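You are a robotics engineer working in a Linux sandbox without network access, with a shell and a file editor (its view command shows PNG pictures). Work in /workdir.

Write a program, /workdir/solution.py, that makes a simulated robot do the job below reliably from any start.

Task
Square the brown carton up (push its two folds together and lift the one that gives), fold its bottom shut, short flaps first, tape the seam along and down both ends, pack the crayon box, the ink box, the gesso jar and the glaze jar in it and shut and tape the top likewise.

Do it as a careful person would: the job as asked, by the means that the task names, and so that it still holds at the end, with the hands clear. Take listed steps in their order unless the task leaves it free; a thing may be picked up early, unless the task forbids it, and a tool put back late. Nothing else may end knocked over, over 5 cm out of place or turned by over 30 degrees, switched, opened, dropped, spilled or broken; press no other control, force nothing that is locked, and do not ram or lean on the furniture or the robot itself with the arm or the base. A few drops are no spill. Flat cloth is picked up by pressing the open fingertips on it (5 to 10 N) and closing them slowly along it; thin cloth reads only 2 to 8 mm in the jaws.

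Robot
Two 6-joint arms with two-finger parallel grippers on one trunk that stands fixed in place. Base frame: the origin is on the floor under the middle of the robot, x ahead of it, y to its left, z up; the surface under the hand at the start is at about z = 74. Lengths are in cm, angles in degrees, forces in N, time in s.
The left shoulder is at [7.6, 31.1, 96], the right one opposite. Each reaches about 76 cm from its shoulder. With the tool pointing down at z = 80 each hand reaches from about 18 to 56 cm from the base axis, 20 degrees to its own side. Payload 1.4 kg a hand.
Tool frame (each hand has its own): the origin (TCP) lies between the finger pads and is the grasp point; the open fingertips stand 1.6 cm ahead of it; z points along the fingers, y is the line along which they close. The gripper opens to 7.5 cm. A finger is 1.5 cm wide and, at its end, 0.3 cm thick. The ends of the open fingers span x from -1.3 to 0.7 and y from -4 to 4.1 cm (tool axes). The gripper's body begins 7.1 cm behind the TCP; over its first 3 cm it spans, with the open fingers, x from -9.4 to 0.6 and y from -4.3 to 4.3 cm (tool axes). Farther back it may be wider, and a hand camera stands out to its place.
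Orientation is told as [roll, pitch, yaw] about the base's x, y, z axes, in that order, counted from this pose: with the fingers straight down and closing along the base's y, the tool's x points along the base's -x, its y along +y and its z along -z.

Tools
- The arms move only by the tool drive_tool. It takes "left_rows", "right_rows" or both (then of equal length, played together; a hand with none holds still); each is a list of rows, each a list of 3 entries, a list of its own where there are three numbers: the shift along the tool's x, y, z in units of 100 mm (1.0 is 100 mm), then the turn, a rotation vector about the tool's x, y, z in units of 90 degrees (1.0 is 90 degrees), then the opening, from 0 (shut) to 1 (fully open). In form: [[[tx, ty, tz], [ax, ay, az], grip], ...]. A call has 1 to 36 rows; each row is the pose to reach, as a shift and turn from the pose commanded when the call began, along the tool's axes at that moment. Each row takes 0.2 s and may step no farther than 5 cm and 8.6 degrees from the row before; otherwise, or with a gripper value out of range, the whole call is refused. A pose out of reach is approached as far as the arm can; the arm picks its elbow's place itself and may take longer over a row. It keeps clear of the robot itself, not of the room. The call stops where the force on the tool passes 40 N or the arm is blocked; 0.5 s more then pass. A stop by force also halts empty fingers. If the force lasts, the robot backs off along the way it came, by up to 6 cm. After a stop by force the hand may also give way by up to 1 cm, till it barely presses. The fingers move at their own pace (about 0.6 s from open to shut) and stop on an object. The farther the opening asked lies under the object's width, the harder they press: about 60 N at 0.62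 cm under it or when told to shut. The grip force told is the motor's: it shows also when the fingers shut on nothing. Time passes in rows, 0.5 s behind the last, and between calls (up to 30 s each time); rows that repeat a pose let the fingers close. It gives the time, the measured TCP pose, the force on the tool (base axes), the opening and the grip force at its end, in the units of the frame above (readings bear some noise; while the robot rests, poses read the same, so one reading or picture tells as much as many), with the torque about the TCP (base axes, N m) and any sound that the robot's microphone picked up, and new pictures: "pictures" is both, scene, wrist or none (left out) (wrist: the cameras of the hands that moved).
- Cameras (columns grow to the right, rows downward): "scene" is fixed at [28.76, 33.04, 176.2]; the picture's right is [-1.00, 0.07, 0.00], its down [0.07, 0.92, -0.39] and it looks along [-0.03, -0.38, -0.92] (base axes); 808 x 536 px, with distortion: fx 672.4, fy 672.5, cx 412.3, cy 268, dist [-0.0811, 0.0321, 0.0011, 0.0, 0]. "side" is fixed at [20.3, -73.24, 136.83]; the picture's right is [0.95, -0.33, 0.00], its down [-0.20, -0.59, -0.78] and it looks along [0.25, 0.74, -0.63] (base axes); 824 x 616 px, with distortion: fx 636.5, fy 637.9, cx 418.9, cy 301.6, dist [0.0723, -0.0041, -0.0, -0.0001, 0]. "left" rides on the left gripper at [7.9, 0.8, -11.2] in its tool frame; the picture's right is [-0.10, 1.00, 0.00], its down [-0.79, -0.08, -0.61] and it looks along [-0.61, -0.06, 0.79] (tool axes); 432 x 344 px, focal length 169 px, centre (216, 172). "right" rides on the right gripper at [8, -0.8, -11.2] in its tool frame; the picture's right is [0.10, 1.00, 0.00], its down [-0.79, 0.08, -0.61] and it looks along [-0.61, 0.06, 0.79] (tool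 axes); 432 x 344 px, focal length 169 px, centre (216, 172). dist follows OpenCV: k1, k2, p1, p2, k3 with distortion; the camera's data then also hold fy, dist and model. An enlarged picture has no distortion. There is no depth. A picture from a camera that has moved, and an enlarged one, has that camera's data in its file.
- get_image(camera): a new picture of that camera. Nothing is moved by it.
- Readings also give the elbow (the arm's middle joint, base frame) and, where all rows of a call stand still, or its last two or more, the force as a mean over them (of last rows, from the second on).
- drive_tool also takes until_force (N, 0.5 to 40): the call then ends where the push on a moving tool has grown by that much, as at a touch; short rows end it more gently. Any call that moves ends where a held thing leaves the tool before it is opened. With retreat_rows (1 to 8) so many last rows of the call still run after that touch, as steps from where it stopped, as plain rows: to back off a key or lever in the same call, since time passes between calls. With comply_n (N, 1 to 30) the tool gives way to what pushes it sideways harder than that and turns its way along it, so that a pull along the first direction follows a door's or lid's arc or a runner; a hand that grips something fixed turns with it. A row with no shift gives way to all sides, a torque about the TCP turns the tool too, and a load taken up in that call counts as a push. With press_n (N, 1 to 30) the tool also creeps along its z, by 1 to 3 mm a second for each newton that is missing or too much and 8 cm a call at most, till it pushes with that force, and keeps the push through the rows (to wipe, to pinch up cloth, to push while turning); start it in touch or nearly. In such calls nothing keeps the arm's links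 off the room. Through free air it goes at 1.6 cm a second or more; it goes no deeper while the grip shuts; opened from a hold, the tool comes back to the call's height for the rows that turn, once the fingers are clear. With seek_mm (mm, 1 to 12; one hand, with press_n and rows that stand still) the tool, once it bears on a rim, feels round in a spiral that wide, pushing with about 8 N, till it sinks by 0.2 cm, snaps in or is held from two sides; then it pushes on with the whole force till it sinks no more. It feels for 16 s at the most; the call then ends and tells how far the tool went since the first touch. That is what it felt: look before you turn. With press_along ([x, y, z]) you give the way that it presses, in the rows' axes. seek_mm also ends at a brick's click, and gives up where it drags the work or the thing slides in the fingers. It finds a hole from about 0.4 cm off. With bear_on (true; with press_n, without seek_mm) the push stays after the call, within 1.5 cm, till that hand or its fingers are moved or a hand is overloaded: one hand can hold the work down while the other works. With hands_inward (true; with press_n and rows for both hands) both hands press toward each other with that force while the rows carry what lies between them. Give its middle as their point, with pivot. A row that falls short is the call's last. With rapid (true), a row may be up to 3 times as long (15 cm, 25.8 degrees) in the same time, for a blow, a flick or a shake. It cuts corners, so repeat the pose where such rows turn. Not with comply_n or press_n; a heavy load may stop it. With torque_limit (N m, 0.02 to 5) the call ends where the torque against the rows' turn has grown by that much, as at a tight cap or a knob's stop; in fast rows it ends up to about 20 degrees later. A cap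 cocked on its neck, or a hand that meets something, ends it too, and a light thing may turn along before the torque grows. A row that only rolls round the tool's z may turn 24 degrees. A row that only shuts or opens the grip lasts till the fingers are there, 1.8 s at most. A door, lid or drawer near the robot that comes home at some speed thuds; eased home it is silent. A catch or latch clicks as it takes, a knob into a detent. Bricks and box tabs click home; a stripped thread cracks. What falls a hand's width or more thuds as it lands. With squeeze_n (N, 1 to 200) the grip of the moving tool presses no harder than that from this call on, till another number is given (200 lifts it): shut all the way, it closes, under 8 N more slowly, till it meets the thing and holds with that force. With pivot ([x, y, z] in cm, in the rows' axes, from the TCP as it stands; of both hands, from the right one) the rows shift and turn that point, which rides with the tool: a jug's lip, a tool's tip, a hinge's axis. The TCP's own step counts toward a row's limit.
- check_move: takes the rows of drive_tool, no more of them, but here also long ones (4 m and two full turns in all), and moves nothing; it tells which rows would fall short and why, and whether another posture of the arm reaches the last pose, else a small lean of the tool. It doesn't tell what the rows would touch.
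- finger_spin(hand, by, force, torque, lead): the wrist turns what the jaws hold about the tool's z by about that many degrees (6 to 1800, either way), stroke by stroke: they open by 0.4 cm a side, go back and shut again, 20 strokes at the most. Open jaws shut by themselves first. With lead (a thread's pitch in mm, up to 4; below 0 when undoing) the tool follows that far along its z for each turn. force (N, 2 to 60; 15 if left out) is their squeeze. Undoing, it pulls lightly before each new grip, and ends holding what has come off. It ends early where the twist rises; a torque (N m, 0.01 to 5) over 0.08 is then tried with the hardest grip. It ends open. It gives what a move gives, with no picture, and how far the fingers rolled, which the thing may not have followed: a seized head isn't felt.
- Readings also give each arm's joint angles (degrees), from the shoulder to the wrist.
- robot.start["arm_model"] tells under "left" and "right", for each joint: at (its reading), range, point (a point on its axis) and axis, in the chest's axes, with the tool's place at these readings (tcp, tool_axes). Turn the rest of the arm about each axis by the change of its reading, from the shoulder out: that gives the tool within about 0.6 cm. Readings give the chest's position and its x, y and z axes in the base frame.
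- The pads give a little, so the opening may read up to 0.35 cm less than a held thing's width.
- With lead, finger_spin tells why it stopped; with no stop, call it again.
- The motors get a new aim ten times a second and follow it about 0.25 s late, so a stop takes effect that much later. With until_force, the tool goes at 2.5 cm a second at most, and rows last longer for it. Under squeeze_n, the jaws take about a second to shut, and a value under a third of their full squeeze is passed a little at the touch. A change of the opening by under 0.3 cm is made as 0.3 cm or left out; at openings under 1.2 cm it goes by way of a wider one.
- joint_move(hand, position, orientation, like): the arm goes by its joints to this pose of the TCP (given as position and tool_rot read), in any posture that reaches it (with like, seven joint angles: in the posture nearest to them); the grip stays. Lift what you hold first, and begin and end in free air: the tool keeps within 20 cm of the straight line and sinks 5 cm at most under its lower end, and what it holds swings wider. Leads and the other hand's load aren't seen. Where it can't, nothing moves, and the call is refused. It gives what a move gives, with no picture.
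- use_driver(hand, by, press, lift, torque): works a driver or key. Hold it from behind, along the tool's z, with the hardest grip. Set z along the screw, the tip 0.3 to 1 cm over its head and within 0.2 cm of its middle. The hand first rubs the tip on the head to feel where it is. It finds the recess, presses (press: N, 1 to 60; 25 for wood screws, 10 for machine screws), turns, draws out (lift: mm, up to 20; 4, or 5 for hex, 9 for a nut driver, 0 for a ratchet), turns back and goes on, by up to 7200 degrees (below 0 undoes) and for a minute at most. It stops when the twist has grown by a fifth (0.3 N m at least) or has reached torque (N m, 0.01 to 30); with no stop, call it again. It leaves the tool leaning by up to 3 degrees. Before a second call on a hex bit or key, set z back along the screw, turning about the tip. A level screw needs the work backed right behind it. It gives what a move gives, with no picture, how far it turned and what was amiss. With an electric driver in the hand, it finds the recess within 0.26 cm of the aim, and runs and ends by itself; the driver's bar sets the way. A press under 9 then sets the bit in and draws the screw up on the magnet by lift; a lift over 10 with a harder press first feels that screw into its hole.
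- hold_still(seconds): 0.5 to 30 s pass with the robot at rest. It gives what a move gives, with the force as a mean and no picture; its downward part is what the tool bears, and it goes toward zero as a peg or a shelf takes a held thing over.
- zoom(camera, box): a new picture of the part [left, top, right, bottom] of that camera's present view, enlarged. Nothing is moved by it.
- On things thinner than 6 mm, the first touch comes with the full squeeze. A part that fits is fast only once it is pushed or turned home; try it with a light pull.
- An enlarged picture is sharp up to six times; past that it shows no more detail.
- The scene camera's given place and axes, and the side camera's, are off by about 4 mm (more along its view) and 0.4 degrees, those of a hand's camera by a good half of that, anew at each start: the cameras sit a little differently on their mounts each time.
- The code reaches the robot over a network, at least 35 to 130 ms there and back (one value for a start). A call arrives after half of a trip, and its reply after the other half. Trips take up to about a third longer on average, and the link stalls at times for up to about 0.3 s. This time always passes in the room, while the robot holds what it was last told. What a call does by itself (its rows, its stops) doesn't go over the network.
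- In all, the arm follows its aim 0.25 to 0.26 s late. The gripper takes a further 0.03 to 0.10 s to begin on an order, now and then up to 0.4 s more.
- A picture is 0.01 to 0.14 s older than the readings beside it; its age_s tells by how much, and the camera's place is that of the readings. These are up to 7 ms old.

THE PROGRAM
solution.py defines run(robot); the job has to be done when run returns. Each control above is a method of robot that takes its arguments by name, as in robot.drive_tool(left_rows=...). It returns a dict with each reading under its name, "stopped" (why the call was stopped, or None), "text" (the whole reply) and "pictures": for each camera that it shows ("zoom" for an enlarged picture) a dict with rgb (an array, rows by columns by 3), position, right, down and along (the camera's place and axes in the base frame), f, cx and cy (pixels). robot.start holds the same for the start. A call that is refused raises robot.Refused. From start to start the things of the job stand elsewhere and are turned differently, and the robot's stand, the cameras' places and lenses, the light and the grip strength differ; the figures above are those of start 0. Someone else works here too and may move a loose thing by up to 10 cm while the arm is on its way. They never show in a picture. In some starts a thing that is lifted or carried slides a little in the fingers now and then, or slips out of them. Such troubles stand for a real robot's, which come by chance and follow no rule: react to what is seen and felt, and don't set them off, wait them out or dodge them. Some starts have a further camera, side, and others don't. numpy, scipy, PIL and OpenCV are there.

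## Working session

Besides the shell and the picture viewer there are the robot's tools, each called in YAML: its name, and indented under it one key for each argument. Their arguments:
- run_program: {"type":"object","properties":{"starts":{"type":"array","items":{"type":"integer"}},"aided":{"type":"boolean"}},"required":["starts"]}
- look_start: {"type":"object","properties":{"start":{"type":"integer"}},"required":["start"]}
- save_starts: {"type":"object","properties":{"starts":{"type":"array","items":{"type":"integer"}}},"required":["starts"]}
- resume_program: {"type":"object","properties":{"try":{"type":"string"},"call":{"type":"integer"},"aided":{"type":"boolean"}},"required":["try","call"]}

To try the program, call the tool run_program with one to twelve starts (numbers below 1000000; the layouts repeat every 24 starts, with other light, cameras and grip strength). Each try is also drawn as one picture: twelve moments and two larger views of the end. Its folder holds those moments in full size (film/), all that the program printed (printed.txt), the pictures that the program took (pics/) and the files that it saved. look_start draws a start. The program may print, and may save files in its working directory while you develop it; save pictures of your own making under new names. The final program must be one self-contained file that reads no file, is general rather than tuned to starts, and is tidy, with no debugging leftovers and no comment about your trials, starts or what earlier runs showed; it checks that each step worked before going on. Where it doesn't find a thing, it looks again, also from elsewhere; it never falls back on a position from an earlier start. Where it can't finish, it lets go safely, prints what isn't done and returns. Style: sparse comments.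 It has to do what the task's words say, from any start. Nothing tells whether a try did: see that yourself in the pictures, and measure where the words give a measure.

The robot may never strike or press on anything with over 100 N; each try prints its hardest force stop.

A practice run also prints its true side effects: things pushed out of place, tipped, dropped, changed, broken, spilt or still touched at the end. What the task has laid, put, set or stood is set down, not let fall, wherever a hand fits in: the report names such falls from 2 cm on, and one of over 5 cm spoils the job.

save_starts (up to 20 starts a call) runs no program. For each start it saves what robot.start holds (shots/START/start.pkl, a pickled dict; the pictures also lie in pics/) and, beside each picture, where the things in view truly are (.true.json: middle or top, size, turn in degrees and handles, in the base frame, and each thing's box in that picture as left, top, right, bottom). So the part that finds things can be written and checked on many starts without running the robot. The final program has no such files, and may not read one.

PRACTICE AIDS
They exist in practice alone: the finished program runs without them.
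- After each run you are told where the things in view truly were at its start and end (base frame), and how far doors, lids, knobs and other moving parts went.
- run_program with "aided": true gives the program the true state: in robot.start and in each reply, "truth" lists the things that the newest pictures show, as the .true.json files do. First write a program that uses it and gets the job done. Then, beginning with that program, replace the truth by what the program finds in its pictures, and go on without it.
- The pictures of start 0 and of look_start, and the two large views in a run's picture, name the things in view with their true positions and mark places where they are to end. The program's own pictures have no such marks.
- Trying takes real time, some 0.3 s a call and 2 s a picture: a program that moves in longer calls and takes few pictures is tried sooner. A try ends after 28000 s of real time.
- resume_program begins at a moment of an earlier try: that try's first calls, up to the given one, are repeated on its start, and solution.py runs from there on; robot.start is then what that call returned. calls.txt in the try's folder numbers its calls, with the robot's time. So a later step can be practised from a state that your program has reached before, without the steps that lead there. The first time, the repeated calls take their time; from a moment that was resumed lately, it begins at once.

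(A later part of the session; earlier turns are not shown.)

```bash
cd /workdir; ls; ls src dev tmp | head -150; wc src/*.py
```

```text
__pycache__
dev
pics
runs
shots
solution.py
src
start0
tmp
dev:
body.py
bot.py
cam.py
e1.py
e10.py
e11.py
e12.py
e13.py
e2.py
e3.py
e4.py
e5.py
e6.py
e7.py
e8.py
e9.py
extra.py
kin.py
lib.py
mk.py
off.py
tail.py
x1.py

src:
a_geometry.py
b_view.py
c_rig.py
d_calibrate.py
e_things.py

tmp:
c1.py
c2.py
c3.py
c4.py
c5.py
c6.py
c7.py
c8.py
g1.py
g2.py
lay.py
lg.py
m.png
m1.png
m2.png
m3.png
mont.py
p1.py
t1.py
t2.py
t3.py
t4.py
t5.py
t6.py
t_kin.py
v1.py
v2.py
v3.py
  226  1142  8069 src/a_geometry.py
  206  1446 11037 src/b_view.py
  163   933  8355 src/c_rig.py
  107   812  6146 src/d_calibrate.py
   41   350  2286 src/e_things.py
  743  4683 35893 total
```

```bash
cd /workdir; cat src/a_geometry.py src/b_view.py
```

```text
"""Squares up a carton, tapes its bottom, packs the paint kit in it and tapes the top.

Lengths are in cm, angles in degrees, forces in N. Poses are 4 x 4 matrices in the base frame,
as the cameras see it once arms and cameras have been calibrated against each other.
"""
from itertools import product

import cv2
import numpy as np
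from scipy import ndimage
from scipy.spatial.transform import Rotation

EX, EY, EZ = np.eye(3)
DOWN = np.diag([-1.0, 1.0, -1.0])
SIGN = {'left': 1.0, 'right': -1.0}
OTHER = {'left': 'right', 'right': 'left'}


class Trouble(Exception):
    """A step did not go as planned."""


# ---------------------------------------------------------------- geometry

def norm(v):
    return np.linalg.norm(v, axis=-1)


def unit(v):
    return np.asarray(v, float) / norm(v)[..., None]


def sin(a):
    return np.sin(np.radians(a))


def cos(a):
    return np.cos(np.radians(a))


def bearing(v):
    return np.degrees(np.arctan2(v[1], v[0]))


def wrap(a, period=360.0):
    return (a + period / 2) % period - period / 2


def rot(axis, angle=1.0):
    return cv2.Rodrigues(np.asarray(axis, float) * np.radians(angle))[0]


def rotvec(R):
    return np.degrees(Rotation.from_matrix(R).as_rotvec())


def pose(p=(0, 0, 0), R=np.eye(3)):
    T = np.eye(4)
    T[:3, :3], T[:3, 3] = R, p
    return T


def level(p, yaw=0.0):
    return pose(p, rot(EZ, yaw))


def nudge(x):
    return pose(x[:3], rot(x[3:]))


def inv(T):
    return pose(-T[:3, :3].T @ T[:3, 3], T[:3, :3].T)


def at(T, p):
    return np.asarray(p, float) @ T[:3, :3].T + T[:3, 3]


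def moved(T, shift):
    return pose(T[:3, 3] + shift, T[:3, :3])


def apart(A, B):
    """The distance and the turn between two poses."""
    trace = np.trace(A[:3, :3].T @ B[:3, :3])
    return norm(A[:3, 3] - B[:3, 3]), np.degrees(np.arccos(np.clip((trace - 1) / 2, -1, 1)))


def blend(A, B, s):
    return pose(A[:3, 3] * (1 - s) + B[:3, 3] * s, A[:3, :3] @ rot(rotvec(A[:3, :3].T @ B[:3, :3]), s))


def axes(z, x):
    z = unit(z)
    x = unit(x - z * np.dot(x, z))
    return np.column_stack([x, np.cross(z, x), z])


def tool(p, yaw=0.0, pitch=0.0, roll=0.0, twist=0.0, point=(0, 0, 0)):
    """The tool with its `point` at p; from straight down, pitch points it ahead and roll to the left."""
    R = rot(EZ, yaw) @ rot(EY, -pitch) @ rot(EX, roll) @ DOWN @ rot(EZ, twist)
    return pose(p - R @ point, R)


def carried(T, balls):
    return np.column_stack([at(T, balls[:, :3]), balls[:, 3]])


def beads(a, b, radius, count):
    return np.column_stack([np.linspace(a, b, count), np.full(count, radius)])


def ball_gap(A, B):
    return (norm(A[:, None, :3] - B[None, :, :3]) - A[:, None, 3] - B[None, :, 3]).min()


class Block:
    """A box to keep clear of."""

    def __init__(self, T, low, high):
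        self.back, self.low, self.high = inv(T), np.array(low, float), np.array(high, float)

    def gap(self, balls):
        P = at(self.back, balls[:, :3])
        out = np.maximum(self.low - P, P - self.high)
        return (norm(np.maximum(out, 0)) + np.minimum(out.max(1), 0) - balls[:, 3]).min()


# ---------------------------------------------------------------- arms

FINGER = np.array([(0, 0.15, 1.1, 0.55), (-0.6, 0.4, -0.6, 1.0), (-0.8, 0.7, -2.6, 1.3), (-3.0, 0.7, -2.8, 1.2),
                   (-1.0, 1.2, -5.2, 1.6), (-5.0, 1.0, -4.8, 1.5), (-8.2, 1.2, -6.2, 1.7)])
PALM = np.array([(x, y, -8.2, 2.0) for x in (-7.6, -4.4, -1.2) for y in (-2.6, 2.6)]
                + [(-4.4, 0, -12, 3.2), (-4.4, 0, -16.6, 3.8), (8.5, 0, -12, 2.4), (5, 0, -13.2, 1.2), (1.5, 0, -14, 1.2)])
SPAN = 7.5
TIP = np.array([0, 0, 1.6])


def hand_balls(grip):
    finger = FINGER + [0, grip * SPAN / 2, 0, 0]
    return np.vstack([finger, finger * [1, -1, 1, 1], PALM])


class Arm:
    """Kinematics, softness and calibration of one arm. Joints: turn, shoulder, elbow, pitch, swing, roll."""
    UPPER, FORE, BEND, WRIST, HAND, OFFSET = 26.4, 25.22, 13.76, 7.39, 16.64, 4.39
    LOW = np.array([-148.0, -88, 24, -88, 2, -118])
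    HIGH = np.array([173.0, 118, 175, 88, 178, 118])
    # Degrees per N m: what the motors give, and what gives behind them without showing in the readings.
    GIVE = np.degrees(1 / np.array([350, 350, 350, 13.5, 13.5, 10]))
    FLEX = np.array([0, 0.04, 0.04, 0.25, 0.75, 1.0])

    def __init__(self, side):
        self.sign = -SIGN[side]
        self.base = np.array([6.0, 30.0 * SIGN[side], 96.0])
        self.calibrate(np.zeros(18))

    def calibrate(self, x):
        self.offsets, self.mount = x[:6], nudge(x[6:12])
        self.stand = pose(self.base) @ nudge(x[12:]) @ pose(-self.base)

    def links(self, q):
        """A point on each joint's axis, those axes and the tool, for an ideal arm."""
        s, turned = self.sign, rot(EZ, self.sign * q[0])
        pitched = turned @ rot(EY, q[1] + q[2] + q[3])
        shoulder = self.base + 2.0 * turned[:, 0]
        elbow = shoulder + self.UPPER * turned @ rot(EY, q[1])[:, 2]
        wrist = elbow + self.FORE * turned @ rot(EY, q[1] + q[2] - self.BEND)[:, 2]
        swing = wrist + self.WRIST * pitched[:, 2]
        R = pitched @ rot(EX, s * (q[4] - 90)) @ rot(EZ, s * q[5])
        return (np.array([self.base, shoulder, elbow, wrist, swing, swing]),
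                np.array([s * EZ, *[turned[:, 1]] * 3, s * pitched[:, 0], s * R[:, 2]]),
                pose(swing + R @ [self.OFFSET, 0, self.HAND], R))

    def ideal_joints(self, T):
        s, R = self.sign, T[:3, :3]
        v = T[:3, 3] - R @ [self.OFFSET, 0, self.HAND] - self.base
        M = rot(EZ, -bearing(v)) @ R
        pitch = 110 + wrap(bearing([M[2, 2], M[0, 2]]) - 110)
        out, up = norm(v[:2]) - 2.0 - self.WRIST * sin(pitch), v[2] - self.WRIST * cos(pitch)
        stretch = (out ** 2 + up ** 2 - self.UPPER ** 2 - self.FORE ** 2) / (2 * self.UPPER * self.FORE)
        knee = np.degrees(np.arccos(np.clip(stretch, -1, 1)))
        shoulder = bearing([up, out]) - bearing([self.UPPER + self.FORE * cos(knee), self.FORE * sin(knee)])
        elbow = knee + self.BEND - 100 * max(stretch - 1, 0)
        swing = 90 - s * np.degrees(np.arcsin(np.clip(M[1, 2], -1, 1)))
        return np.array([s * bearing(v), shoulder, elbow, pitch - shoulder - elbow, swing, s * bearing([M[1, 1], M[1, 0]])])

    def joints(self, T):
        return self.ideal_joints(inv(self.stand) @ T)

    def place(self, q):
        return self.stand @ self.links(q)[2]

    def sag(self, q):
        P, A, T = self.links(q)
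        masses = [(1.0, (P[1] + P[2]) / 2, 2), (1.0, (P[2] + P[3]) / 2, 3), (0.5, P[4], 4), (0.9, at(T, [-3, 0, -10]), 6)]
        lever = sum(kg * (p - P) * (np.arange(6) < above)[:, None] for kg, p, above in masses)
        return self.FLEX * 0.0981 * (A[:, 1] * lever[:, 0] - A[:, 0] * lever[:, 1])

    def to_readings(self, T):
        q = self.joints(T)
        return self.links(q - self.offsets - self.sag(q))[2]

    def from_readings(self, T, command=None):
        q = self.ideal_joints(T)
        strain = 0 if command is None else (q - self.ideal_joints(command)) * self.FLEX / self.GIVE
        return self.place(q + self.offsets + self.sag(q + self.offsets) + strain)

    def pushing(self, T, *loads):
        """The aim under which the tool stands at T while it exerts each (force, point of the tool)."""
        q = self.joints(T)
        P, A, U = self.links(q)
        torque = sum((A * np.cross(at(U, point) - P, force)).sum(1) for force, point in loads) / 100
        return self.place(q + (self.GIVE + self.FLEX) * torque)

    def margin(self, q):
        return min(np.minimum(a - self.LOW, self.HIGH - a).min() for a in (q, q - self.offsets))

    def balls(self, q, grip=0.0, load=None):
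        """Hand, load, forearm and, as the last five, the upper arm."""
        P, _, T = self.links(q)
        hand = hand_balls(grip) if load is None else np.vstack([hand_balls(grip), load])
        return carried(self.stand, np.vstack([carried(T, hand), beads(P[4], P[3], 4.2, 3), beads(P[3], P[2], 4.2, 6)[1:],
                                              beads(P[2], P[1], 4.8, 6)[1:]]))


# ---------------------------------------------------------------- pictures

# Ranges of hue (degrees), saturation and value.
COLOURS = {'card': ((24, 46), (60, 190), (25, 300)), 'mat': ((105, 180), (25, 140), (40, 300)),
           'blue': ((198, 268), (30, 300), (20, 300)), 'red': ((-40, 14), (45, 300), (25, 300)),
           'yellow': ((38, 64), (120, 300), (90, 300)), 'white': ((-99, 400), (-99, 32), (195, 300)),
           'tape': ((20, 44), (110, 300), (20, 300)), 'dark': ((-99, 400), (-99, 300), (-99, 105))}


class View:
    """A picture with its camera, and the balls that stand for the robot in it."""

    def __init__(self, picture, T=None, robot=np.zeros((0, 4))):
        self.picture, self.robot = picture, robot
        self.rgb = np.ascontiguousarray(picture['rgb'], np.uint8)
        self.size = np.array(self.rgb.shape[1::-1])
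        self.T = pose(picture['position'], axes(picture['along'], np.array(picture['right']))) if T is None else T
        self.eye = self.T[:3, 3]
        self.K = np.array([[picture['f'], 0, picture['cx'] - 0.5], [0, picture.get('fy', picture['f']), picture['cy'] - 0.5], [0, 0, 1]])
        self.dist = np.array(picture.get('dist', np.zeros(5)), float)
        self.cache = {}

    def at(self, T):
        return View(self.picture, T, self.robot)

    def scale(self, p):
        return self.K[0, 0] / norm(p - self.eye)

    def pixels(self, P):
        Q = (np.asarray(P) - self.eye) @ self.T[:3, :3]
        depth = np.maximum(Q[..., 2], 1e-3)
        x, y = Q[..., 0] / depth, Q[..., 1] / depth
        if self.dist.any():
            k1, k2, p1, p2, k3 = self.dist
            r2 = np.minimum(x * x + y * y, 1.5)
            gain = 1 + r2 * (k1 + r2 * (k2 + r2 * k3))
            x, y = x * gain + 2 * p1 * x * y + p2 * (r2 + 2 * x * x), y * gain + p1 * (r2 + 2 * y * y) + 2 * p2 * x * y
        return np.stack([x * self.K[0, 0] + self.K[0, 2], y * self.K[1, 1] + self.K[1, 2]], -1)

    def rays(self, uv):
        """Directions in the camera's own axes."""
        flat = cv2.undistortPoints(np.asarray(uv, float).reshape(-1, 1, 2), self.K, self.dist).reshape(-1, 2)
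        return unit(np.column_stack([flat, np.ones(len(flat))]))

    def unhidden(self):
        """1 where the robot does not cover the picture."""
        if 'unhidden' not in self.cache:
            width, height = self.size // 4
            rays = self.rays(np.mgrid[:height, :width][::-1].reshape(2, -1).T * 4 + 1.5) @ self.T[:3, :3].T
            to = self.robot[:, :3] - self.eye
            far = norm(to) > self.robot[:, 3] + 2.5
            limit = np.sqrt(1 - ((self.robot[far, 3] + 0.3) / norm(to[far])) ** 2)
            free = (rays @ unit(to[far]).T < limit).all(1).reshape(height, width)
            self.cache['unhidden'] = cv2.resize(free.astype(np.float32), tuple(self.size))
        return self.cache['unhidden']

    def colour(self, name):
        """From -1 to 1: how well each pixel has that colour; 0 where the robot is in the way."""
        if name not in self.cache:
            hsv = cv2.cvtColor(cv2.GaussianBlur(self.rgb, (0, 0), 1.0), cv2.COLOR_RGB2HSV).astype(np.float32)
            hsv[..., 0] = (2 * hsv[..., 0] + 60) % 360 - 60
            low, high = np.array(COLOURS[name], np.float32).T
            depth = np.minimum(hsv - low, high - hsv) / np.float32([4, 12, 12])
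            self.cache[name] = np.clip(depth.min(2), -1, 1) * self.unhidden()
        return self.cache[name]

    def edges(self, blur):
        """Edges as the cosine and sine of twice their direction, spread by `blur` pixels."""
        if 'edges' not in self.cache:
            smooth = cv2.GaussianBlur(self.rgb.astype(np.float32), (0, 0), 1.1)
            dx, dy = cv2.Sobel(smooth, -1, 1, 0), cv2.Sobel(smooth, -1, 0, 1)
            channel = (dx ** 2 + dy ** 2).argmax(2)[..., None]
            dx, dy = (np.take_along_axis(d, channel, 2)[..., 0] for d in (dx, dy))
            strength, angle = cv2.cartToPolar(dx, dy)
            ridge = cv2.Canny(np.int16(4 * dx), np.int16(4 * dy), 20, 40, L2gradient=True) > 0
            weight = ridge * strength ** 2 / (strength ** 2 + 22 ** 2) / np.maximum(abs(np.cos(angle)), abs(np.sin(angle)))
            self.cache['edges'] = -np.dstack([np.cos(2 * angle), np.sin(2 * angle)]) * (weight * self.unhidden())[..., None]
        blur = max(1.0, round(2 * blur) / 2)
        if blur not in self.cache:
            spread = cv2.GaussianBlur(self.cache['edges'], (0, 0), blur) * (2.5 * blur)
            self.cache[blur] = (spread / (1 + norm(spread) ** 4)[..., None] ** 0.25).astype(np.float32)
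        return self.cache[blur]

    def sample(self, layer, P):
        return cv2.remap(layer, self.pixels(P).astype(np.float32), None, cv2.INTER_LINEAR)


class Solid:
    """A convex prism with points strewn along its edges and over its ends."""

    def __init__(self, outline, z0, z1, colour, step):
        A = np.array(outline, float)
        D = np.roll(A, -1, 0) - A
        out = unit(np.column_stack([D[:, 1], -D[:, 0], np.zeros(len(A))]))
        self.planes = np.vstack([np.column_stack([out, -(out[:, :2] * A).sum(1)]), [0, 0, 1, -z1], [0, 0, -1, z0]])
        lines = [(np.r_[a, z], np.r_[d, 0]) for a, d in zip(A, D) for z in (z0, z1)]
        if len(A) == 4:
            lines += [(np.r_[a, z0], (z1 - z0) * EZ) for a in A]
        edges = [(a + s * d, unit(d)) for a, d in lines for n in [round(norm(d) / step + 0.1)] for s in (np.arange(n) + 0.5) / n]
        self.edges, self.along = np.array(edges).transpose(1, 0, 2)
        low, high = A.min(0), A.max(0)
        counts = np.ceil((high - low) / (2 * step)).astype(int)
        grid = low + (high - low) * (np.array(list(np.ndindex(*counts))) + 0.5) / counts
        grid = grid[(grid @ self.planes[:-2, :2].T + self.planes[:-2, 3] < -0.1).all(1)]
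        self.faces = np.array([np.r_[p, z] for p in grid for z in (z0, z1)] if colour else []).reshape(-1, 3)
        self.colour = colour


def slab(low, high, colour, step):
    return Solid([low[:2], (high[0], low[1]), high[:2], (low[0], high[1])], low[2], high[2], colour, step)


def drum(middle, radius, z0, z1, colour, step):
    turns = np.linspace(0, 360, max(8, round(6 * radius / step)), endpoint=False)
    return Solid(np.array(middle) + radius * np.column_stack([cos(turns), sin(turns)]), z0, z1, colour, step)


class Shape:
    """Placed solids, to be compared with pictures."""

    def __init__(self, parts, screens=()):
        self.edges = np.vstack([at(T, solid.edges) for solid, T in parts])
        self.along = np.vstack([solid.along @ T[:3, :3].T for solid, T in parts])
        self.faces = np.vstack([at(T, solid.faces) for solid, T in parts])
        self.colours = np.array([solid.colour for solid, _ in parts for _ in solid.faces])
        planes = [solid.planes @ inv(T) for solid, T in [*parts, *screens]]
        self.planes, self.firsts = np.vstack(planes), np.cumsum([0] + [len(p) for p in planes[:-1]])
        self.middle = self.edges.mean(0)

    def visible(self, P, eye):
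        outside = self.planes[:, :3] @ P.T + self.planes[:, 3:] + 0.04
        rate = self.planes[:, :3] @ (eye - P).T
        reach = -outside / np.where(rate == 0, 1e-9, rate)
        enter = np.maximum.reduceat(np.where(rate < 0, reach, 0), self.firsts)
        leave = np.minimum.reduceat(np.where(rate >= 0, reach, 1), self.firsts)
        return (np.maximum(enter, 0) >= np.minimum(leave, 1)).all(0)

    def compare(self, view, blur, shifts=np.zeros((1, 3))):
        """For each shift: the match of edges, that of colours, and the share of the shape that is in sight."""
        edge, colour, sight = np.zeros((3, len(shifts)))
        seen = self.visible(self.edges, view.eye)
        if seen.any():
            P, scale = self.edges[seen], view.scale(self.middle)
            run = (view.pixels(P + 0.01 * self.along[seen]) - view.pixels(P)) / (0.01 * scale)
            angle, weight = 2 * np.arctan2(run[:, 1], run[:, 0]), np.minimum(1, 1.5 * norm(run)) / len(self.edges)
            found = view.sample(view.edges(blur * scale), P + shifts[:, None])
            edge = found[..., 0] @ (np.cos(angle) * weight) + found[..., 1] @ (np.sin(angle) * weight)
            sight = view.sample(view.unhidden(), P + shifts[:, None]) @ weight
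        seen = self.visible(self.faces, view.eye)
        for name in set(self.colours[seen]):
            P = self.faces[seen & (self.colours == name)]
            colour = colour + view.sample(view.colour(name), P + shifts[:, None]).sum(1) / len(self.faces)
        return np.array([edge, colour, sight])

    def score(self, views, blur, shifts=np.zeros((1, 3))):
        return sum([1, 0.5, -0.15] @ self.compare(view, blur, shifts) * min(1, view.scale(self.middle) / 7) for view in views)

    def quality(self, views):
        """The share of the edges in sight that is found, likewise of the colour, and how much is in sight."""
        edge, colour, sight = sum(self.compare(view, 0.15)[:, 0] for view in views)
        return edge / max(sight, 1e-3), colour / max(sight, 1e-3), sight


def sweep(build, guess, views, reach, turn, turn_step):
    """The best place (x, y, yaw, ...) on a grid round the guess."""
    line = np.arange(-round(reach / 0.7), round(reach / 0.7) + 1) * 0.7
    shifts = np.array([(x, y, 0) for x in line for y in line if x * x + y * y <= (reach + 0.5) ** 2])
    best = (-np.inf, None)
    for yaw in np.arange(-round(turn / turn_step), round(turn / turn_step) + 1) * turn_step:
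        x = np.array(guess, float)
        x[2] += yaw
        scores = build(x).score(views, 0.5, shifts)
        x[:2] += shifts[scores.argmax(), :2]
        best = max(best, (scores.max(), x), key=lambda entry: entry[0])
    return best[1]


def refine(build, guess, views, steps, blurs=(0.4, 0.2, 0.1)):
    """Climbs to the best match, one parameter at a time; a step of 0 leaves a parameter alone."""
    x = np.array(guess, float)
    for blur in blurs:
        best = build(x).score(views, blur)[0]
        for size in (blur, blur / 2):
            for _ in range(5):
                before = best
                for move in np.diag(np.array(steps, float) * size)[np.flatnonzero(steps)]:
                    for trial in (x + move, x - move):
                        score = build(trial).score(views, blur)[0]
                        if score > best:
                            best, x = score, trial
                            break
                if best == before:
                    break
    return x


def colour_plan(views, name, z):
    """How far the views agree on a colour at height z, on a grid of 1 cm. Also gives the grid's points."""
    X, Y = np.mgrid[15:95, -80:50]
    P = np.dstack([X, Y, np.full(X.shape, z)])
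    steep = [np.clip(-unit(P - view.eye)[..., 2], 0, 1) ** 2 for view in views]
    votes = sum(view.sample(view.colour(name), P) * w for view, w in zip(views, steep))
    voters = sum(view.sample(view.unhidden(), P) * w for view, w in zip(views, steep))
    return (votes + voters) / 2 / (voters + 0.1), P[..., :2]
```

```bash
cd /workdir; cat src/c_rig.py src/d_calibrate.py src/e_things.py dev/tail.py dev/x1.py dev/lib.py
```

```text
# ---------------------------------------------------------------- moving and looking

TRUNK = [Block(np.eye(4), [-15, -42, 0], [13, 42, 92]), Block(np.eye(4), [-9, -6, 0], [3, 6, 200])]
PARK = {'left': tool([22, 58, 100], 40, 20), 'right': tool([22, -55, 100], -40, 20)}


class Rig:
    """The robot, spoken to in calibrated poses."""

    def __init__(self, robot):
        self.robot, self.now = robot, robot.start
        self.arm = {side: Arm(side) for side in SIGN}
        self.sent = {side: self.reading(side) for side in SIGN}
        self.grip = {side: min(1.0, self.width(side) / SPAN) for side in SIGN}
        self.load = {side: None for side in SIGN}
        self.adrift = set()
        self.lens = {camera: View(robot.start['pictures'][camera]) for camera in ('scene', *SIGN)}
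        self.mount = {side: inv(self.sent[side]) @ self.lens[side].T for side in SIGN}
        self.scene_error = np.eye(4)
        self.heard = ''

    def reading(self, side):
        R = Rotation.from_euler('xyz', self.now[side + '_tool_rot'], degrees=True).as_matrix()
        return pose(self.now[side + '_position'], R @ DOWN)

    def tcp(self, side):
        return self.arm[side].from_readings(self.reading(side), self.sent[side])

    def aim(self, side):
        return self.arm[side].from_readings(self.sent[side])

    def width(self, side):
        return self.now[side + '_grip_width']

    def balls(self, side):
        arm = self.arm[side]
        return arm.balls(arm.joints(self.tcp(side)), min(1.0, self.width(side) / SPAN), self.load[side])

    def play(self, paths, **options):
        """Sends each hand through its poses, one to a row."""
        count = max(map(len, paths.values()))
        paths = {side: [self.arm[side].to_readings(T) for T in path + path[-1:] * (count - len(path))]
                 for side, path in paths.items()}
        self.heard = ''
        for first in range(0, count, 36):
            rows = {}
            for side, path in paths.items():
                steps = [inv(self.sent[side]) @ T for T in path[first:first + 36]]
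                rows[side + '_rows'] = [[(D[:3, 3] / 10).tolist(), (rotvec(D[:3, :3]) / 90).tolist(), float(self.grip[side])]
                                        for D in steps]
            try:
                self.now = self.robot.drive_tool(pictures='none', **rows, **options)
            except self.robot.Refused as refusal:
                raise Trouble(f'a move was refused: {refusal}')
            self.heard += str(self.now.get('heard') or '')
            if self.now['stopped'] or 'out of reach' in self.now['text']:
                self.sent = {side: self.reading(side) for side in SIGN}
                self.adrift = set(SIGN)
                raise Trouble(f'a move was cut short: {self.now["stopped"] or "out of reach"}')
            self.sent.update({side: path[first:first + 36][-1] for side, path in paths.items()})

    def glide(self, *stations, cm=2.5, deg=6.0, rest=0, **options):
        """Straight moves through the stations, each a pose for one hand or both."""
        paths = {side: [self.aim(side)] for side in stations[0]}
        for station in stations:
            last = {side: path[-1] for side, path in paths.items()}
            for side, T in station.items():
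                if self.arm[side].margin(self.arm[side].joints(T)) < 0:
                    raise Trouble(f'a pose is out of reach of the {side} arm')
            spans = np.array([apart(last[side], T) for side, T in station.items()])
            count = max(1, int(np.ceil((spans / [cm, deg]).max())))
            for side, T in station.items():
                paths[side] += [blend(last[side], T, (i + 1) / count) for i in range(count)]
        self.play({side: path[1:] + path[-1:] * rest for side, path in paths.items()}, **options)

    def jaws(self, side, grip, **options):
        self.grip[side] = grip
        self.play({side: [self.aim(side)] * 2}, **options)
        return self.width(side)

    def wait(self, seconds):
        self.now = self.robot.hold_still(seconds=seconds)

    def clearance(self, side, q, blocks, other=None, grip=None, load=None):
        balls = self.arm[side].balls(q, self.grip[side] if grip is None else grip, self.load[side] if load is None else load)
        gaps = [block.gap(balls) for block in blocks] + [block.gap(balls[:-5]) - 1 for block in TRUNK]
        return min(gaps + ([] if other is None else [ball_gap(balls, other) - 1.5]))

    def route(self, side, start, goal, blocks):
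        """Postures that lead round the blocks and the other arm."""
        arm, other = self.arm[side], self.balls(OTHER[side])
        room = lambda q: self.clearance(side, q, blocks, other)
        ends = [(q, room(q)) for q in (start, goal)]
        need = lambda q: min([3.0] + [gap - 0.3 + 0.06 * norm(q - end) for end, gap in ends])

        def free(a, b):
            shares = np.linspace(0, 1, int(abs(b - a).max() / 2.5) + 2)[1:]
            return all(room(q) >= need(q) for q in a + np.outer(shares, b - a))

        if free(start, goal):
            return [start, goal]
        random, trees = np.random.default_rng(0), ([[start]], [[goal]])
        for attempt in range(1500):
            tree, far = trees[attempt % 2], trees[1 - attempt % 2]
            q = start + (goal - start) * random.random() + random.normal(size=6) * min(45, 10 + attempt / 4)
            branch = min(tree, key=lambda b: norm(b[-1] - q))
            q = branch[-1] + (q - branch[-1]) * min(1, 40 / norm(q - branch[-1]))
            if arm.margin(q) > 5 and free(branch[-1], q):
                tree.append(branch + [q])
                link = min(far, key=lambda b: norm(b[-1] - q))
                if free(q, link[-1]):
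                    way = (tree[-1] + link[::-1])[::1 if attempt % 2 == 0 else -1]
                    short, i = way[:1], 0
                    while i < len(way) - 1:
                        i = next(j for j in range(len(way) - 1, i, -1) if j == i + 1 or free(way[i], way[j]))
                        short.append(way[i])
                    return short
        raise Trouble(f'the {side} arm finds no free way')

    def travel(self, side, T, blocks, cm=3.8, deg=7.5):
        arm = self.arm[side]
        if arm.margin(arm.joints(T)) < 0:
            raise Trouble(f'a pose is out of reach of the {side} arm')
        way = self.route(side, arm.joints(self.aim(side)), arm.joints(T), blocks)
        path = [self.aim(side)]
        for a, b in zip(way, way[1:]):
            probe = [arm.place(q) for q in np.linspace(a, b, 11)]
            count = int(10 * (np.array([apart(A, B) for A, B in zip(probe, probe[1:])]) / [cm, deg]).max()) + 1
            path += [arm.place(q) for q in np.linspace(a, b, count + 1)[1:]]
        self.play({side: path[1:] + path[-1:]})
        if side in self.adrift:
            self.anchor(side)

    def anchor(self, side):
        """After a stop the pose that the arm was last told is unknown; an absolute move sets it anew."""
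        T = self.sent[side]
        angles = Rotation.from_matrix(T[:3, :3] @ DOWN).as_euler('xyz', degrees=True)
        try:
            self.now = self.robot.joint_move(hand=side, position=T[:3, 3].tolist(), orientation=angles.tolist(),
                                             like=list(self.now[side + '_joint angles']))
            self.adrift.discard(side)
        except self.robot.Refused:
            pass

    def camera_pose(self, camera):
        if camera == 'scene':
            return self.lens[camera].T @ self.scene_error
        return self.tcp(camera) @ self.mount[camera] @ self.arm[camera].mount

    def view(self, camera, target=None, radius=None):
        """A new picture; with a target, enlarged to that radius round it."""
        T = self.camera_pose(camera)
        if target is None:
            picture = self.robot.get_image(camera=camera)['pictures'][camera]
        else:
            whole = self.lens[camera].at(T)
            half = np.clip(radius * whole.scale(target) / whole.size[1], 0.08, 0.5) * whole.size
            middle = np.clip(whole.pixels(target), half, whole.size - half)
            box = np.r_[middle - half, middle + half].astype(int).tolist()
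            picture = self.robot.zoom(camera=camera, box=box)['pictures']['zoom']
        return View(picture, T, np.vstack([self.balls(side) for side in SIGN]))


# ---------------------------------------------------------------- calibration

# Varied postures from which the hand cameras see the table.
POSTURES = {
    'left': [(30, 11, 105, 45, 108, 15), (36, 4, 101, 42, 96, -29), (5, -9, 109, 66, 56, -72), (15, 14, 88, 45, 58, -93),
             (17, 17, 113, 34, 64, -88), (-7, -7, 147, 24, 37, -106), (73, 22, 83, 48, 117, -78), (69, 8, 86, 67, 101, -106),
             (18, 24, 76, 59, 52, 42), (1, 24, 68, 62, 57, 66), (45, 30, 94, 30, 77, 73)],
    'right': [(8, 18, 113, 59, 118, 16), (-34, 4, 136, 6, 65, 33), (-18, 12, 125, -4, 83, 11), (-47, -17, 114, 72, 44, -13),
              (0, -25, 137, 23, 86, 55), (15, 7, 78, 70, 112, 106), (37, 51, 51, 69, 124, 93), (7, 13, 123, -5, 95, 104),
              (30, 44, 54, 65, 84, -36), (35, 38, 82, 45, 83, -80), (-12, 0, 96, 56, 49, -81)]}
# Expected errors: joint offsets, camera mount and stand of each arm, then the scene camera.
ARM_SPREAD = [1.5, 1.5, 1.5, 3, 3, 4] + [0.15] * 6 + [0.6, 0.6, 0.3, 0.3, 0.3, 0.01]
SPREAD = np.array(ARM_SPREAD * 2 + [0.3, 0.3, 0.5, 0.25, 0.25, 0.25])
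OWN_FINGERS = np.array([(0.5, 0.41), (0.61, 0.62), (0.72, 0.7), (0.72, 0.84), (0.65, 1), (0.35, 1), (0.29, 0.84), (0.29, 0.68), (0.39, 0.62)])


def features(view, on_hand):
    mask = np.full(view.rgb.shape[:2], 255, np.uint8)
    if on_hand:
        cv2.fillPoly(mask, [(OWN_FINGERS * view.size).astype(np.int32)], 0)
    keys, marks = cv2.SIFT_create(contrastThreshold=0.02).detectAndCompute(cv2.cvtColor(view.rgb, cv2.COLOR_RGB2GRAY), mask)
    if len(keys) < 2:
        return np.zeros((2, 3)), np.zeros((2, 128)), np.zeros(2)
    sizes = np.degrees([key.size / view.K[0, 0] for key in keys])
    return view.rays(np.array([key.pt for key in keys]) - 0.25), np.sqrt(marks / marks.sum(1, keepdims=True)), sizes


def matches(shots):
    """For each feature seen twice: both pictures, both rays and the noise to expect."""
    found, pairs = [features(view, camera in SIGN) for camera, view in shots], []
    for i, j in product(range(len(shots)), repeat=2):
        if j < i and norm(shots[i][1].eye - shots[j][1].eye) > 4:
            (rays_i, marks_i, sizes_i), (rays_j, marks_j, sizes_j) = found[i], found[j]
            likeness = marks_i @ marks_j.T
            best = likeness.argmax(1)
            second, first = np.sqrt(np.maximum(2 - 2 * np.partition(likeness, -2)[:, -2:], 0)).T
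            good = np.flatnonzero((first < 0.75 * second) & (likeness.argmax(0)[best] == np.arange(len(best))))
            if len(good) >= 6:
                pairs.append((np.full(len(good), i), np.full(len(good), j), rays_i[good], rays_j[best[good]],
                              0.06 + 0.02 * np.maximum(sizes_i[good], sizes_j[best[good]])))
    if not pairs:
        raise Trouble('the cameras have nothing in common to calibrate by')
    return [np.concatenate(column) for column in zip(*pairs)]


def miss(A, B, rays_a, rays_b):
    """By what angle each pair of rays fails to meet."""
    a, b = np.einsum('nij,nj->ni', A[:, :3, :3], rays_a), np.einsum('nij,nj->ni', B[:, :3, :3], rays_b)
    across = unit(B[:, :3, 3] - A[:, :3, 3])
    na, nb = np.cross(across, a), np.cross(across, b)
    return np.degrees((na * b).sum(1) / np.sqrt(norm(na) ** 2 + norm(nb) ** 2 + 1e-3))


def adjust(cameras, pairs):
    """The errors under which most rays meet, and how many do. `cameras` gives the pictures' poses for given errors."""
    x, step = np.zeros(len(SPREAD)), 1e-3
    C = cameras(x)
    near = abs(miss(C[pairs[0]], C[pairs[1]], pairs[2], pairs[3])) < 9
    i, j, rays_i, rays_j, noise = (column[near] for column in pairs)
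    nudges, rows = [nudge(d * step) for d in np.eye(6)], np.arange(len(i))
    for scale in np.repeat([2, 0.6, 0.2, 0.1], 4):
        C = cameras(x)
        error = miss(C[i], C[j], rays_i, rays_j)
        by_camera = np.zeros((len(i), len(C), 6))
        for k, N in enumerate(nudges):
            by_camera[rows, i, k] = miss((C @ N)[i], C[j], rays_i, rays_j) - error
            by_camera[rows, j, k] = miss(C[i], (C @ N)[j], rays_i, rays_j) - error
        changes = [np.linalg.inv(C) @ cameras(x + d * step) for d in np.eye(len(x))]
        by_error = np.array([np.column_stack([D[:, :3, 3], rotvec(D[:, :3, :3])]).ravel() for D in changes])
        J = by_camera.reshape(len(i), -1) @ by_error.T / step ** 2
        spread = np.maximum(noise, scale)
        weight = 0.3 / (spread * (1 + (error / spread) ** 2)) ** 2
        x = x - np.linalg.solve(J.T @ (J * weight[:, None]) + np.diag(SPREAD ** -2), J.T @ (weight * error) + x / SPREAD ** 2)
    C = cameras(x)
    return x, int((abs(miss(C[i], C[j], rays_i, rays_j)) < 2 * noise).sum())


def calibrate(rig, blocks):
    """Finds the errors of arms and cameras from features seen in several pictures. Returns the corrected views."""
    shots, readings = [], []
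    rig.grip = dict.fromkeys(SIGN, 0.0)
    for side in SIGN:
        rig.travel(side, PARK[side], blocks)
    for side in SIGN:
        for T in [rig.arm[side].place(np.array(q, float)) for q in POSTURES[side]]:
            rig.travel(side, T, blocks)
            shots.append((side, rig.view(side)))
            readings.append(rig.reading(side))
        rig.travel(side, PARK[side], blocks)
    shots += [('scene', rig.view('scene')), ('scene', rig.view('scene', np.array([52, -12, 76]), 36))]
    seen = [(side, rig.arm[side].ideal_joints(T)) for (side, _), T in zip(shots, readings)]
    seen = [(side, q + rig.arm[side].sag(q)) for side, q in seen]

    def cameras(x):
        for side, part in zip(SIGN, (x[:18], x[18:36])):
            rig.arm[side].calibrate(part)
        rig.scene_error = nudge(x[36:])
        hands = [rig.arm[side].place(q + rig.arm[side].offsets) @ rig.mount[side] @ rig.arm[side].mount for side, q in seen]
        return np.array(hands + [rig.camera_pose('scene')] * 2)

    x, agreeing = adjust(cameras, matches(shots))
    if agreeing < 300:
        raise Trouble('arms and cameras could not be calibrated')
    return [View(view.picture, T, carried(T @ inv(view.T), view.robot) if camera in SIGN else view.robot)
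            for (camera, view), T in zip(shots, cameras(x))]


# ---------------------------------------------------------------- the things

LENGTH, WIDTH, HEIGHT, FLAP, BOARD = 22.0, 16.0, 10.1, 8.0, 0.35
WALLS = ('far', 'right', 'near', 'left')
WALL_SOLID = {size: slab((0, -HEIGHT / 2, 0), (size, HEIGHT / 2, BOARD), 'card', 1.0) for size in (LENGTH, WIDTH)}
FLAP_SOLID = {size: slab((0.3, 0, 0), (size - 0.3, FLAP, BOARD), 'card', 1.0) for size in (LENGTH, WIDTH)}


def carton_parts(T, corner, upper, lower):
    """The carton about its middle, y along it and z up through it; `corner` is 90 when it is square.

    `upper` and `lower` tell how far the flaps of the four walls are folded in.
    """
    across = np.array([-sin(corner), -cos(corner), 0]) * WIDTH
    sides = [-LENGTH * EY, across, LENGTH * EY, -across]
    start, parts = (LENGTH * EY - across) / 2, []
    for side, size, up, down in zip(sides, (LENGTH, WIDTH) * 2, upper, lower):
        wall = T @ pose(start, np.column_stack([unit(side), -EZ, np.cross(EZ, unit(side))]))
        hinge = HEIGHT / 2 - (BOARD if size == WIDTH else 0)
        parts += [(WALL_SOLID[size], wall), (FLAP_SOLID[size], wall @ pose([0, hinge, 0], rot(EX, -down))),
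                  (FLAP_SOLID[size], wall @ pose([size, -hinge, 0], rot(EZ, 180) @ rot(EX, -up)))]
        start = start + side
    return parts


ROLL, ROLLER = np.array([12.6, 2.6, 0.0]), np.array([23.4, -3.35, 0.2])
GUN_RISE = 2.9
GUN_SOLIDS = [slab((-6.4, -1.05, -1.75), (6.4, 1.05, 1.75), 'red', 0.7), drum(ROLL[:2], 5.35, -2.4, 2.4, 'tape', 0.7),
              drum(ROLL[:2], 3.7, -2.5, 2.5, 'red', 0.7), drum(ROLLER[:2], 1.2, -2.3, 2.6, 'dark', 0.5)]
GUN_BALLS = np.array([(x, 0, 0, 2.0) for x in (-4.8, -2, 1, 4, 7)] + [(12.6 + 3 * cos(a), 2.6 + 3 * sin(a), 0, 2.9) for a in range(0, 360, 52)]
                     + [(19, y, z, 1.6) for y in (-1.5, 1) for z in (-1.6, 1.3)] + [(23, -2.9, z, 1.5) for z in (-1.6, 1.3)] + [(22, -0.8, -1.8, 1.1)])
KIT = {'crayon box': ((10.5, 5.0, 2.4), 'blue'), 'ink box': ((9.5, 4.5, 3.6), 'red'),
       'gesso jar': ((5.0, 5.0, 4.0), 'white'), 'glaze jar': ((5.0, 5.0, 4.0), 'yellow')}


def kit_solid(name):
    size, colour = KIT[name]
    half = np.array(size) / 2
    return drum((0, 0), half[0], -half[2], half[2], colour, 0.5) if 'jar' in name else slab(-half, half, colour, 0.5)




# ================= development harness =================
import pickle, base64, zlib, time as _time, traceback
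np.set_printoptions(suppress=True, precision=2, linewidth=200)


class Recorder:
    def __init__(self, robot, base):
        self.robot, self.count, self.Refused, self.start = robot, base, robot.Refused, robot.start
        self.truth, self.log, self.views, self.marks = {}, [], [], {}
        self.take(robot.start, 'start', {})

    def take(self, r, name, kw):
        for t in r.get('truth', []):
            self.truth[t['name'].replace('brown carton ', '')] = dict(t, call=self.count)
        self.log.append(dict({k: v for k, v in r.items() if k not in ('pictures',)}, call=self.count, name=name))

    def __getattr__(self, name):
        def call(**kw):
            r = getattr(self.robot, name)(**kw)
            self.count += 1
            self.take(r, name, kw)
            if r.get('stopped'):
                print(f'#{self.count} STOP', r['stopped'][:110])
            if 'thud' in str(r.get('heard', '')):
                print(f'#{self.count} thud')
            return r
        return call


def keep(view, tag):
    pic = {k: v for k, v in view.picture.items() if k != 'rgb'}
    REC.views.append(dict(pic=pic, png=cv2.imencode('.png', view.rgb)[1].tobytes(), T=view.T, robot=view.robot, tag=tag, call=REC.count, truth=dict(REC.truth)))


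def say(*a):
    print(f'#{REC.count}', *[('%.2f' % x if isinstance(x, float) else x) for x in a])


def finish():
    pickle.dump(dict(log=REC.log, views=REC.views, marks=REC.marks), open('log.pkl', 'wb'))
def run(robot):
    global REC
    REC = Recorder(robot, 0)
    try:
        rig = Rig(REC)
        blocks = [Block(np.eye(4), [15, -100, 0], [150, 100, 80]), Block(pose([54, 0, 74], rot(EY, 36)), [0, -60, 0], [20, 25, 40])]
        t0 = _time.process_time()
        views = calibrate(rig, blocks)
        for v in views: keep(v, 'cal')
        say(REC.log[-3].get('time'), _time.process_time() - t0, *[np.r_[a.offsets, at(a.stand, a.base) - a.base] for a in rig.arm.values()], rig.scene_error[:3, 3])
        T = tool([35, -25, 95], 10, 20)
        rig.travel('right', T, blocks); say(apart(rig.tcp('right'), T))
        rig.sent['right'] = moved(rig.sent['right'], [0.5, 0, 0.5]); rig.anchor('right'); say(apart(rig.tcp('right'), rig.aim('right')), rig.now['text'][:200].replace('\n', '|'))
        rig.travel('right', PARK['right'], blocks); say(apart(rig.tcp('right'), PARK['right']))
    finally:
        finish()
import glob,os,sys,pickle,time,json
for f in sorted(glob.glob('/workdir/src/*.py')): exec(compile(open(f).read(),f,'exec'))
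from PIL import Image, ImageDraw
sys.path.insert(0,'/workdir/tmp')
from mont import mont
np.set_printoptions(suppress=True, precision=2, linewidth=200)
def load(run):
    run=glob.glob(f'/workdir/runs/{run}*')[0] if not run.startswith('/') else run
    L=pickle.load(open(run+'/log.pkl','rb')); V=[]
    for d in L['views']:
        v=View(dict(d['pic'],rgb=cv2.imdecode(np.frombuffer(d['png'],np.uint8),1)),d['T'],d['robot']); v.tag,v.call,v.truth=d['tag'],d['call'],d['truth']; v.extra=d.get('extra'); V.append(v)
    return L,V
def plan_rgb(v,T,x0,x1,y0,y1,step):
    X,Y=np.meshgrid(np.arange(x0,x1,step),np.arange(y1,y0,-step))
    uv=v.pixels(at(T,np.dstack([X,Y,0*X]))).astype(np.float32)
    return cv2.remap(v.rgb,uv[...,0],uv[...,1],cv2.INTER_CUBIC)
def gridded(img,x0,y1,step,every=2):
    im=Image.fromarray(img); d=ImageDraw.Draw(im,'RGBA')
    for x in range(int(np.ceil(x0/every))*every,int(x0+img.shape[1]*step),every):
        c=(x-x0)/step; d.line([c,0,c,im.height],fill=(255,255,0,70)); d.text((c+2,2),f'{x}',fill=(0,0,255))
    for y in range(int(y1//every)*every,int(y1-img.shape[0]*step),-every):
        r=(y1-y)/step; d.line([0,r,im.width,r],fill=(255,255,0,70)); d.text((2,r),f'{y}',fill=(0,0,255))
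    return im
def overlay(v,shapes,margin=25,crop=True,colour=(255,0,255)):
    im=Image.fromarray(v.rgb); U=[v.pixels(s.edges[s.visible(s.edges,v.eye)]) for s in shapes]; A=np.vstack(U)
    lo=np.maximum(A.min(0)-margin,0) if crop else np.zeros(2); hi=np.minimum(A.max(0)+margin,v.size) if crop else v.size
    if (hi-lo).min()<8: lo,hi=np.zeros(2),v.size
    m=(lo+hi)/2; h=max((hi-lo)[0]/4,(hi-lo)[1]/3); lo=np.round(m-[2*h,1.5*h]); hi=np.round(m+[2*h,1.5*h])
    k=640/(hi-lo)[0]; im=im.crop((*lo,*hi)).resize((640,480),Image.BICUBIC); d=ImageDraw.Draw(im)
    for u in A: c=(u+0.5-lo)*k; d.ellipse([*(c-1.1),*(c+1.1)],fill=colour)
    return im
```

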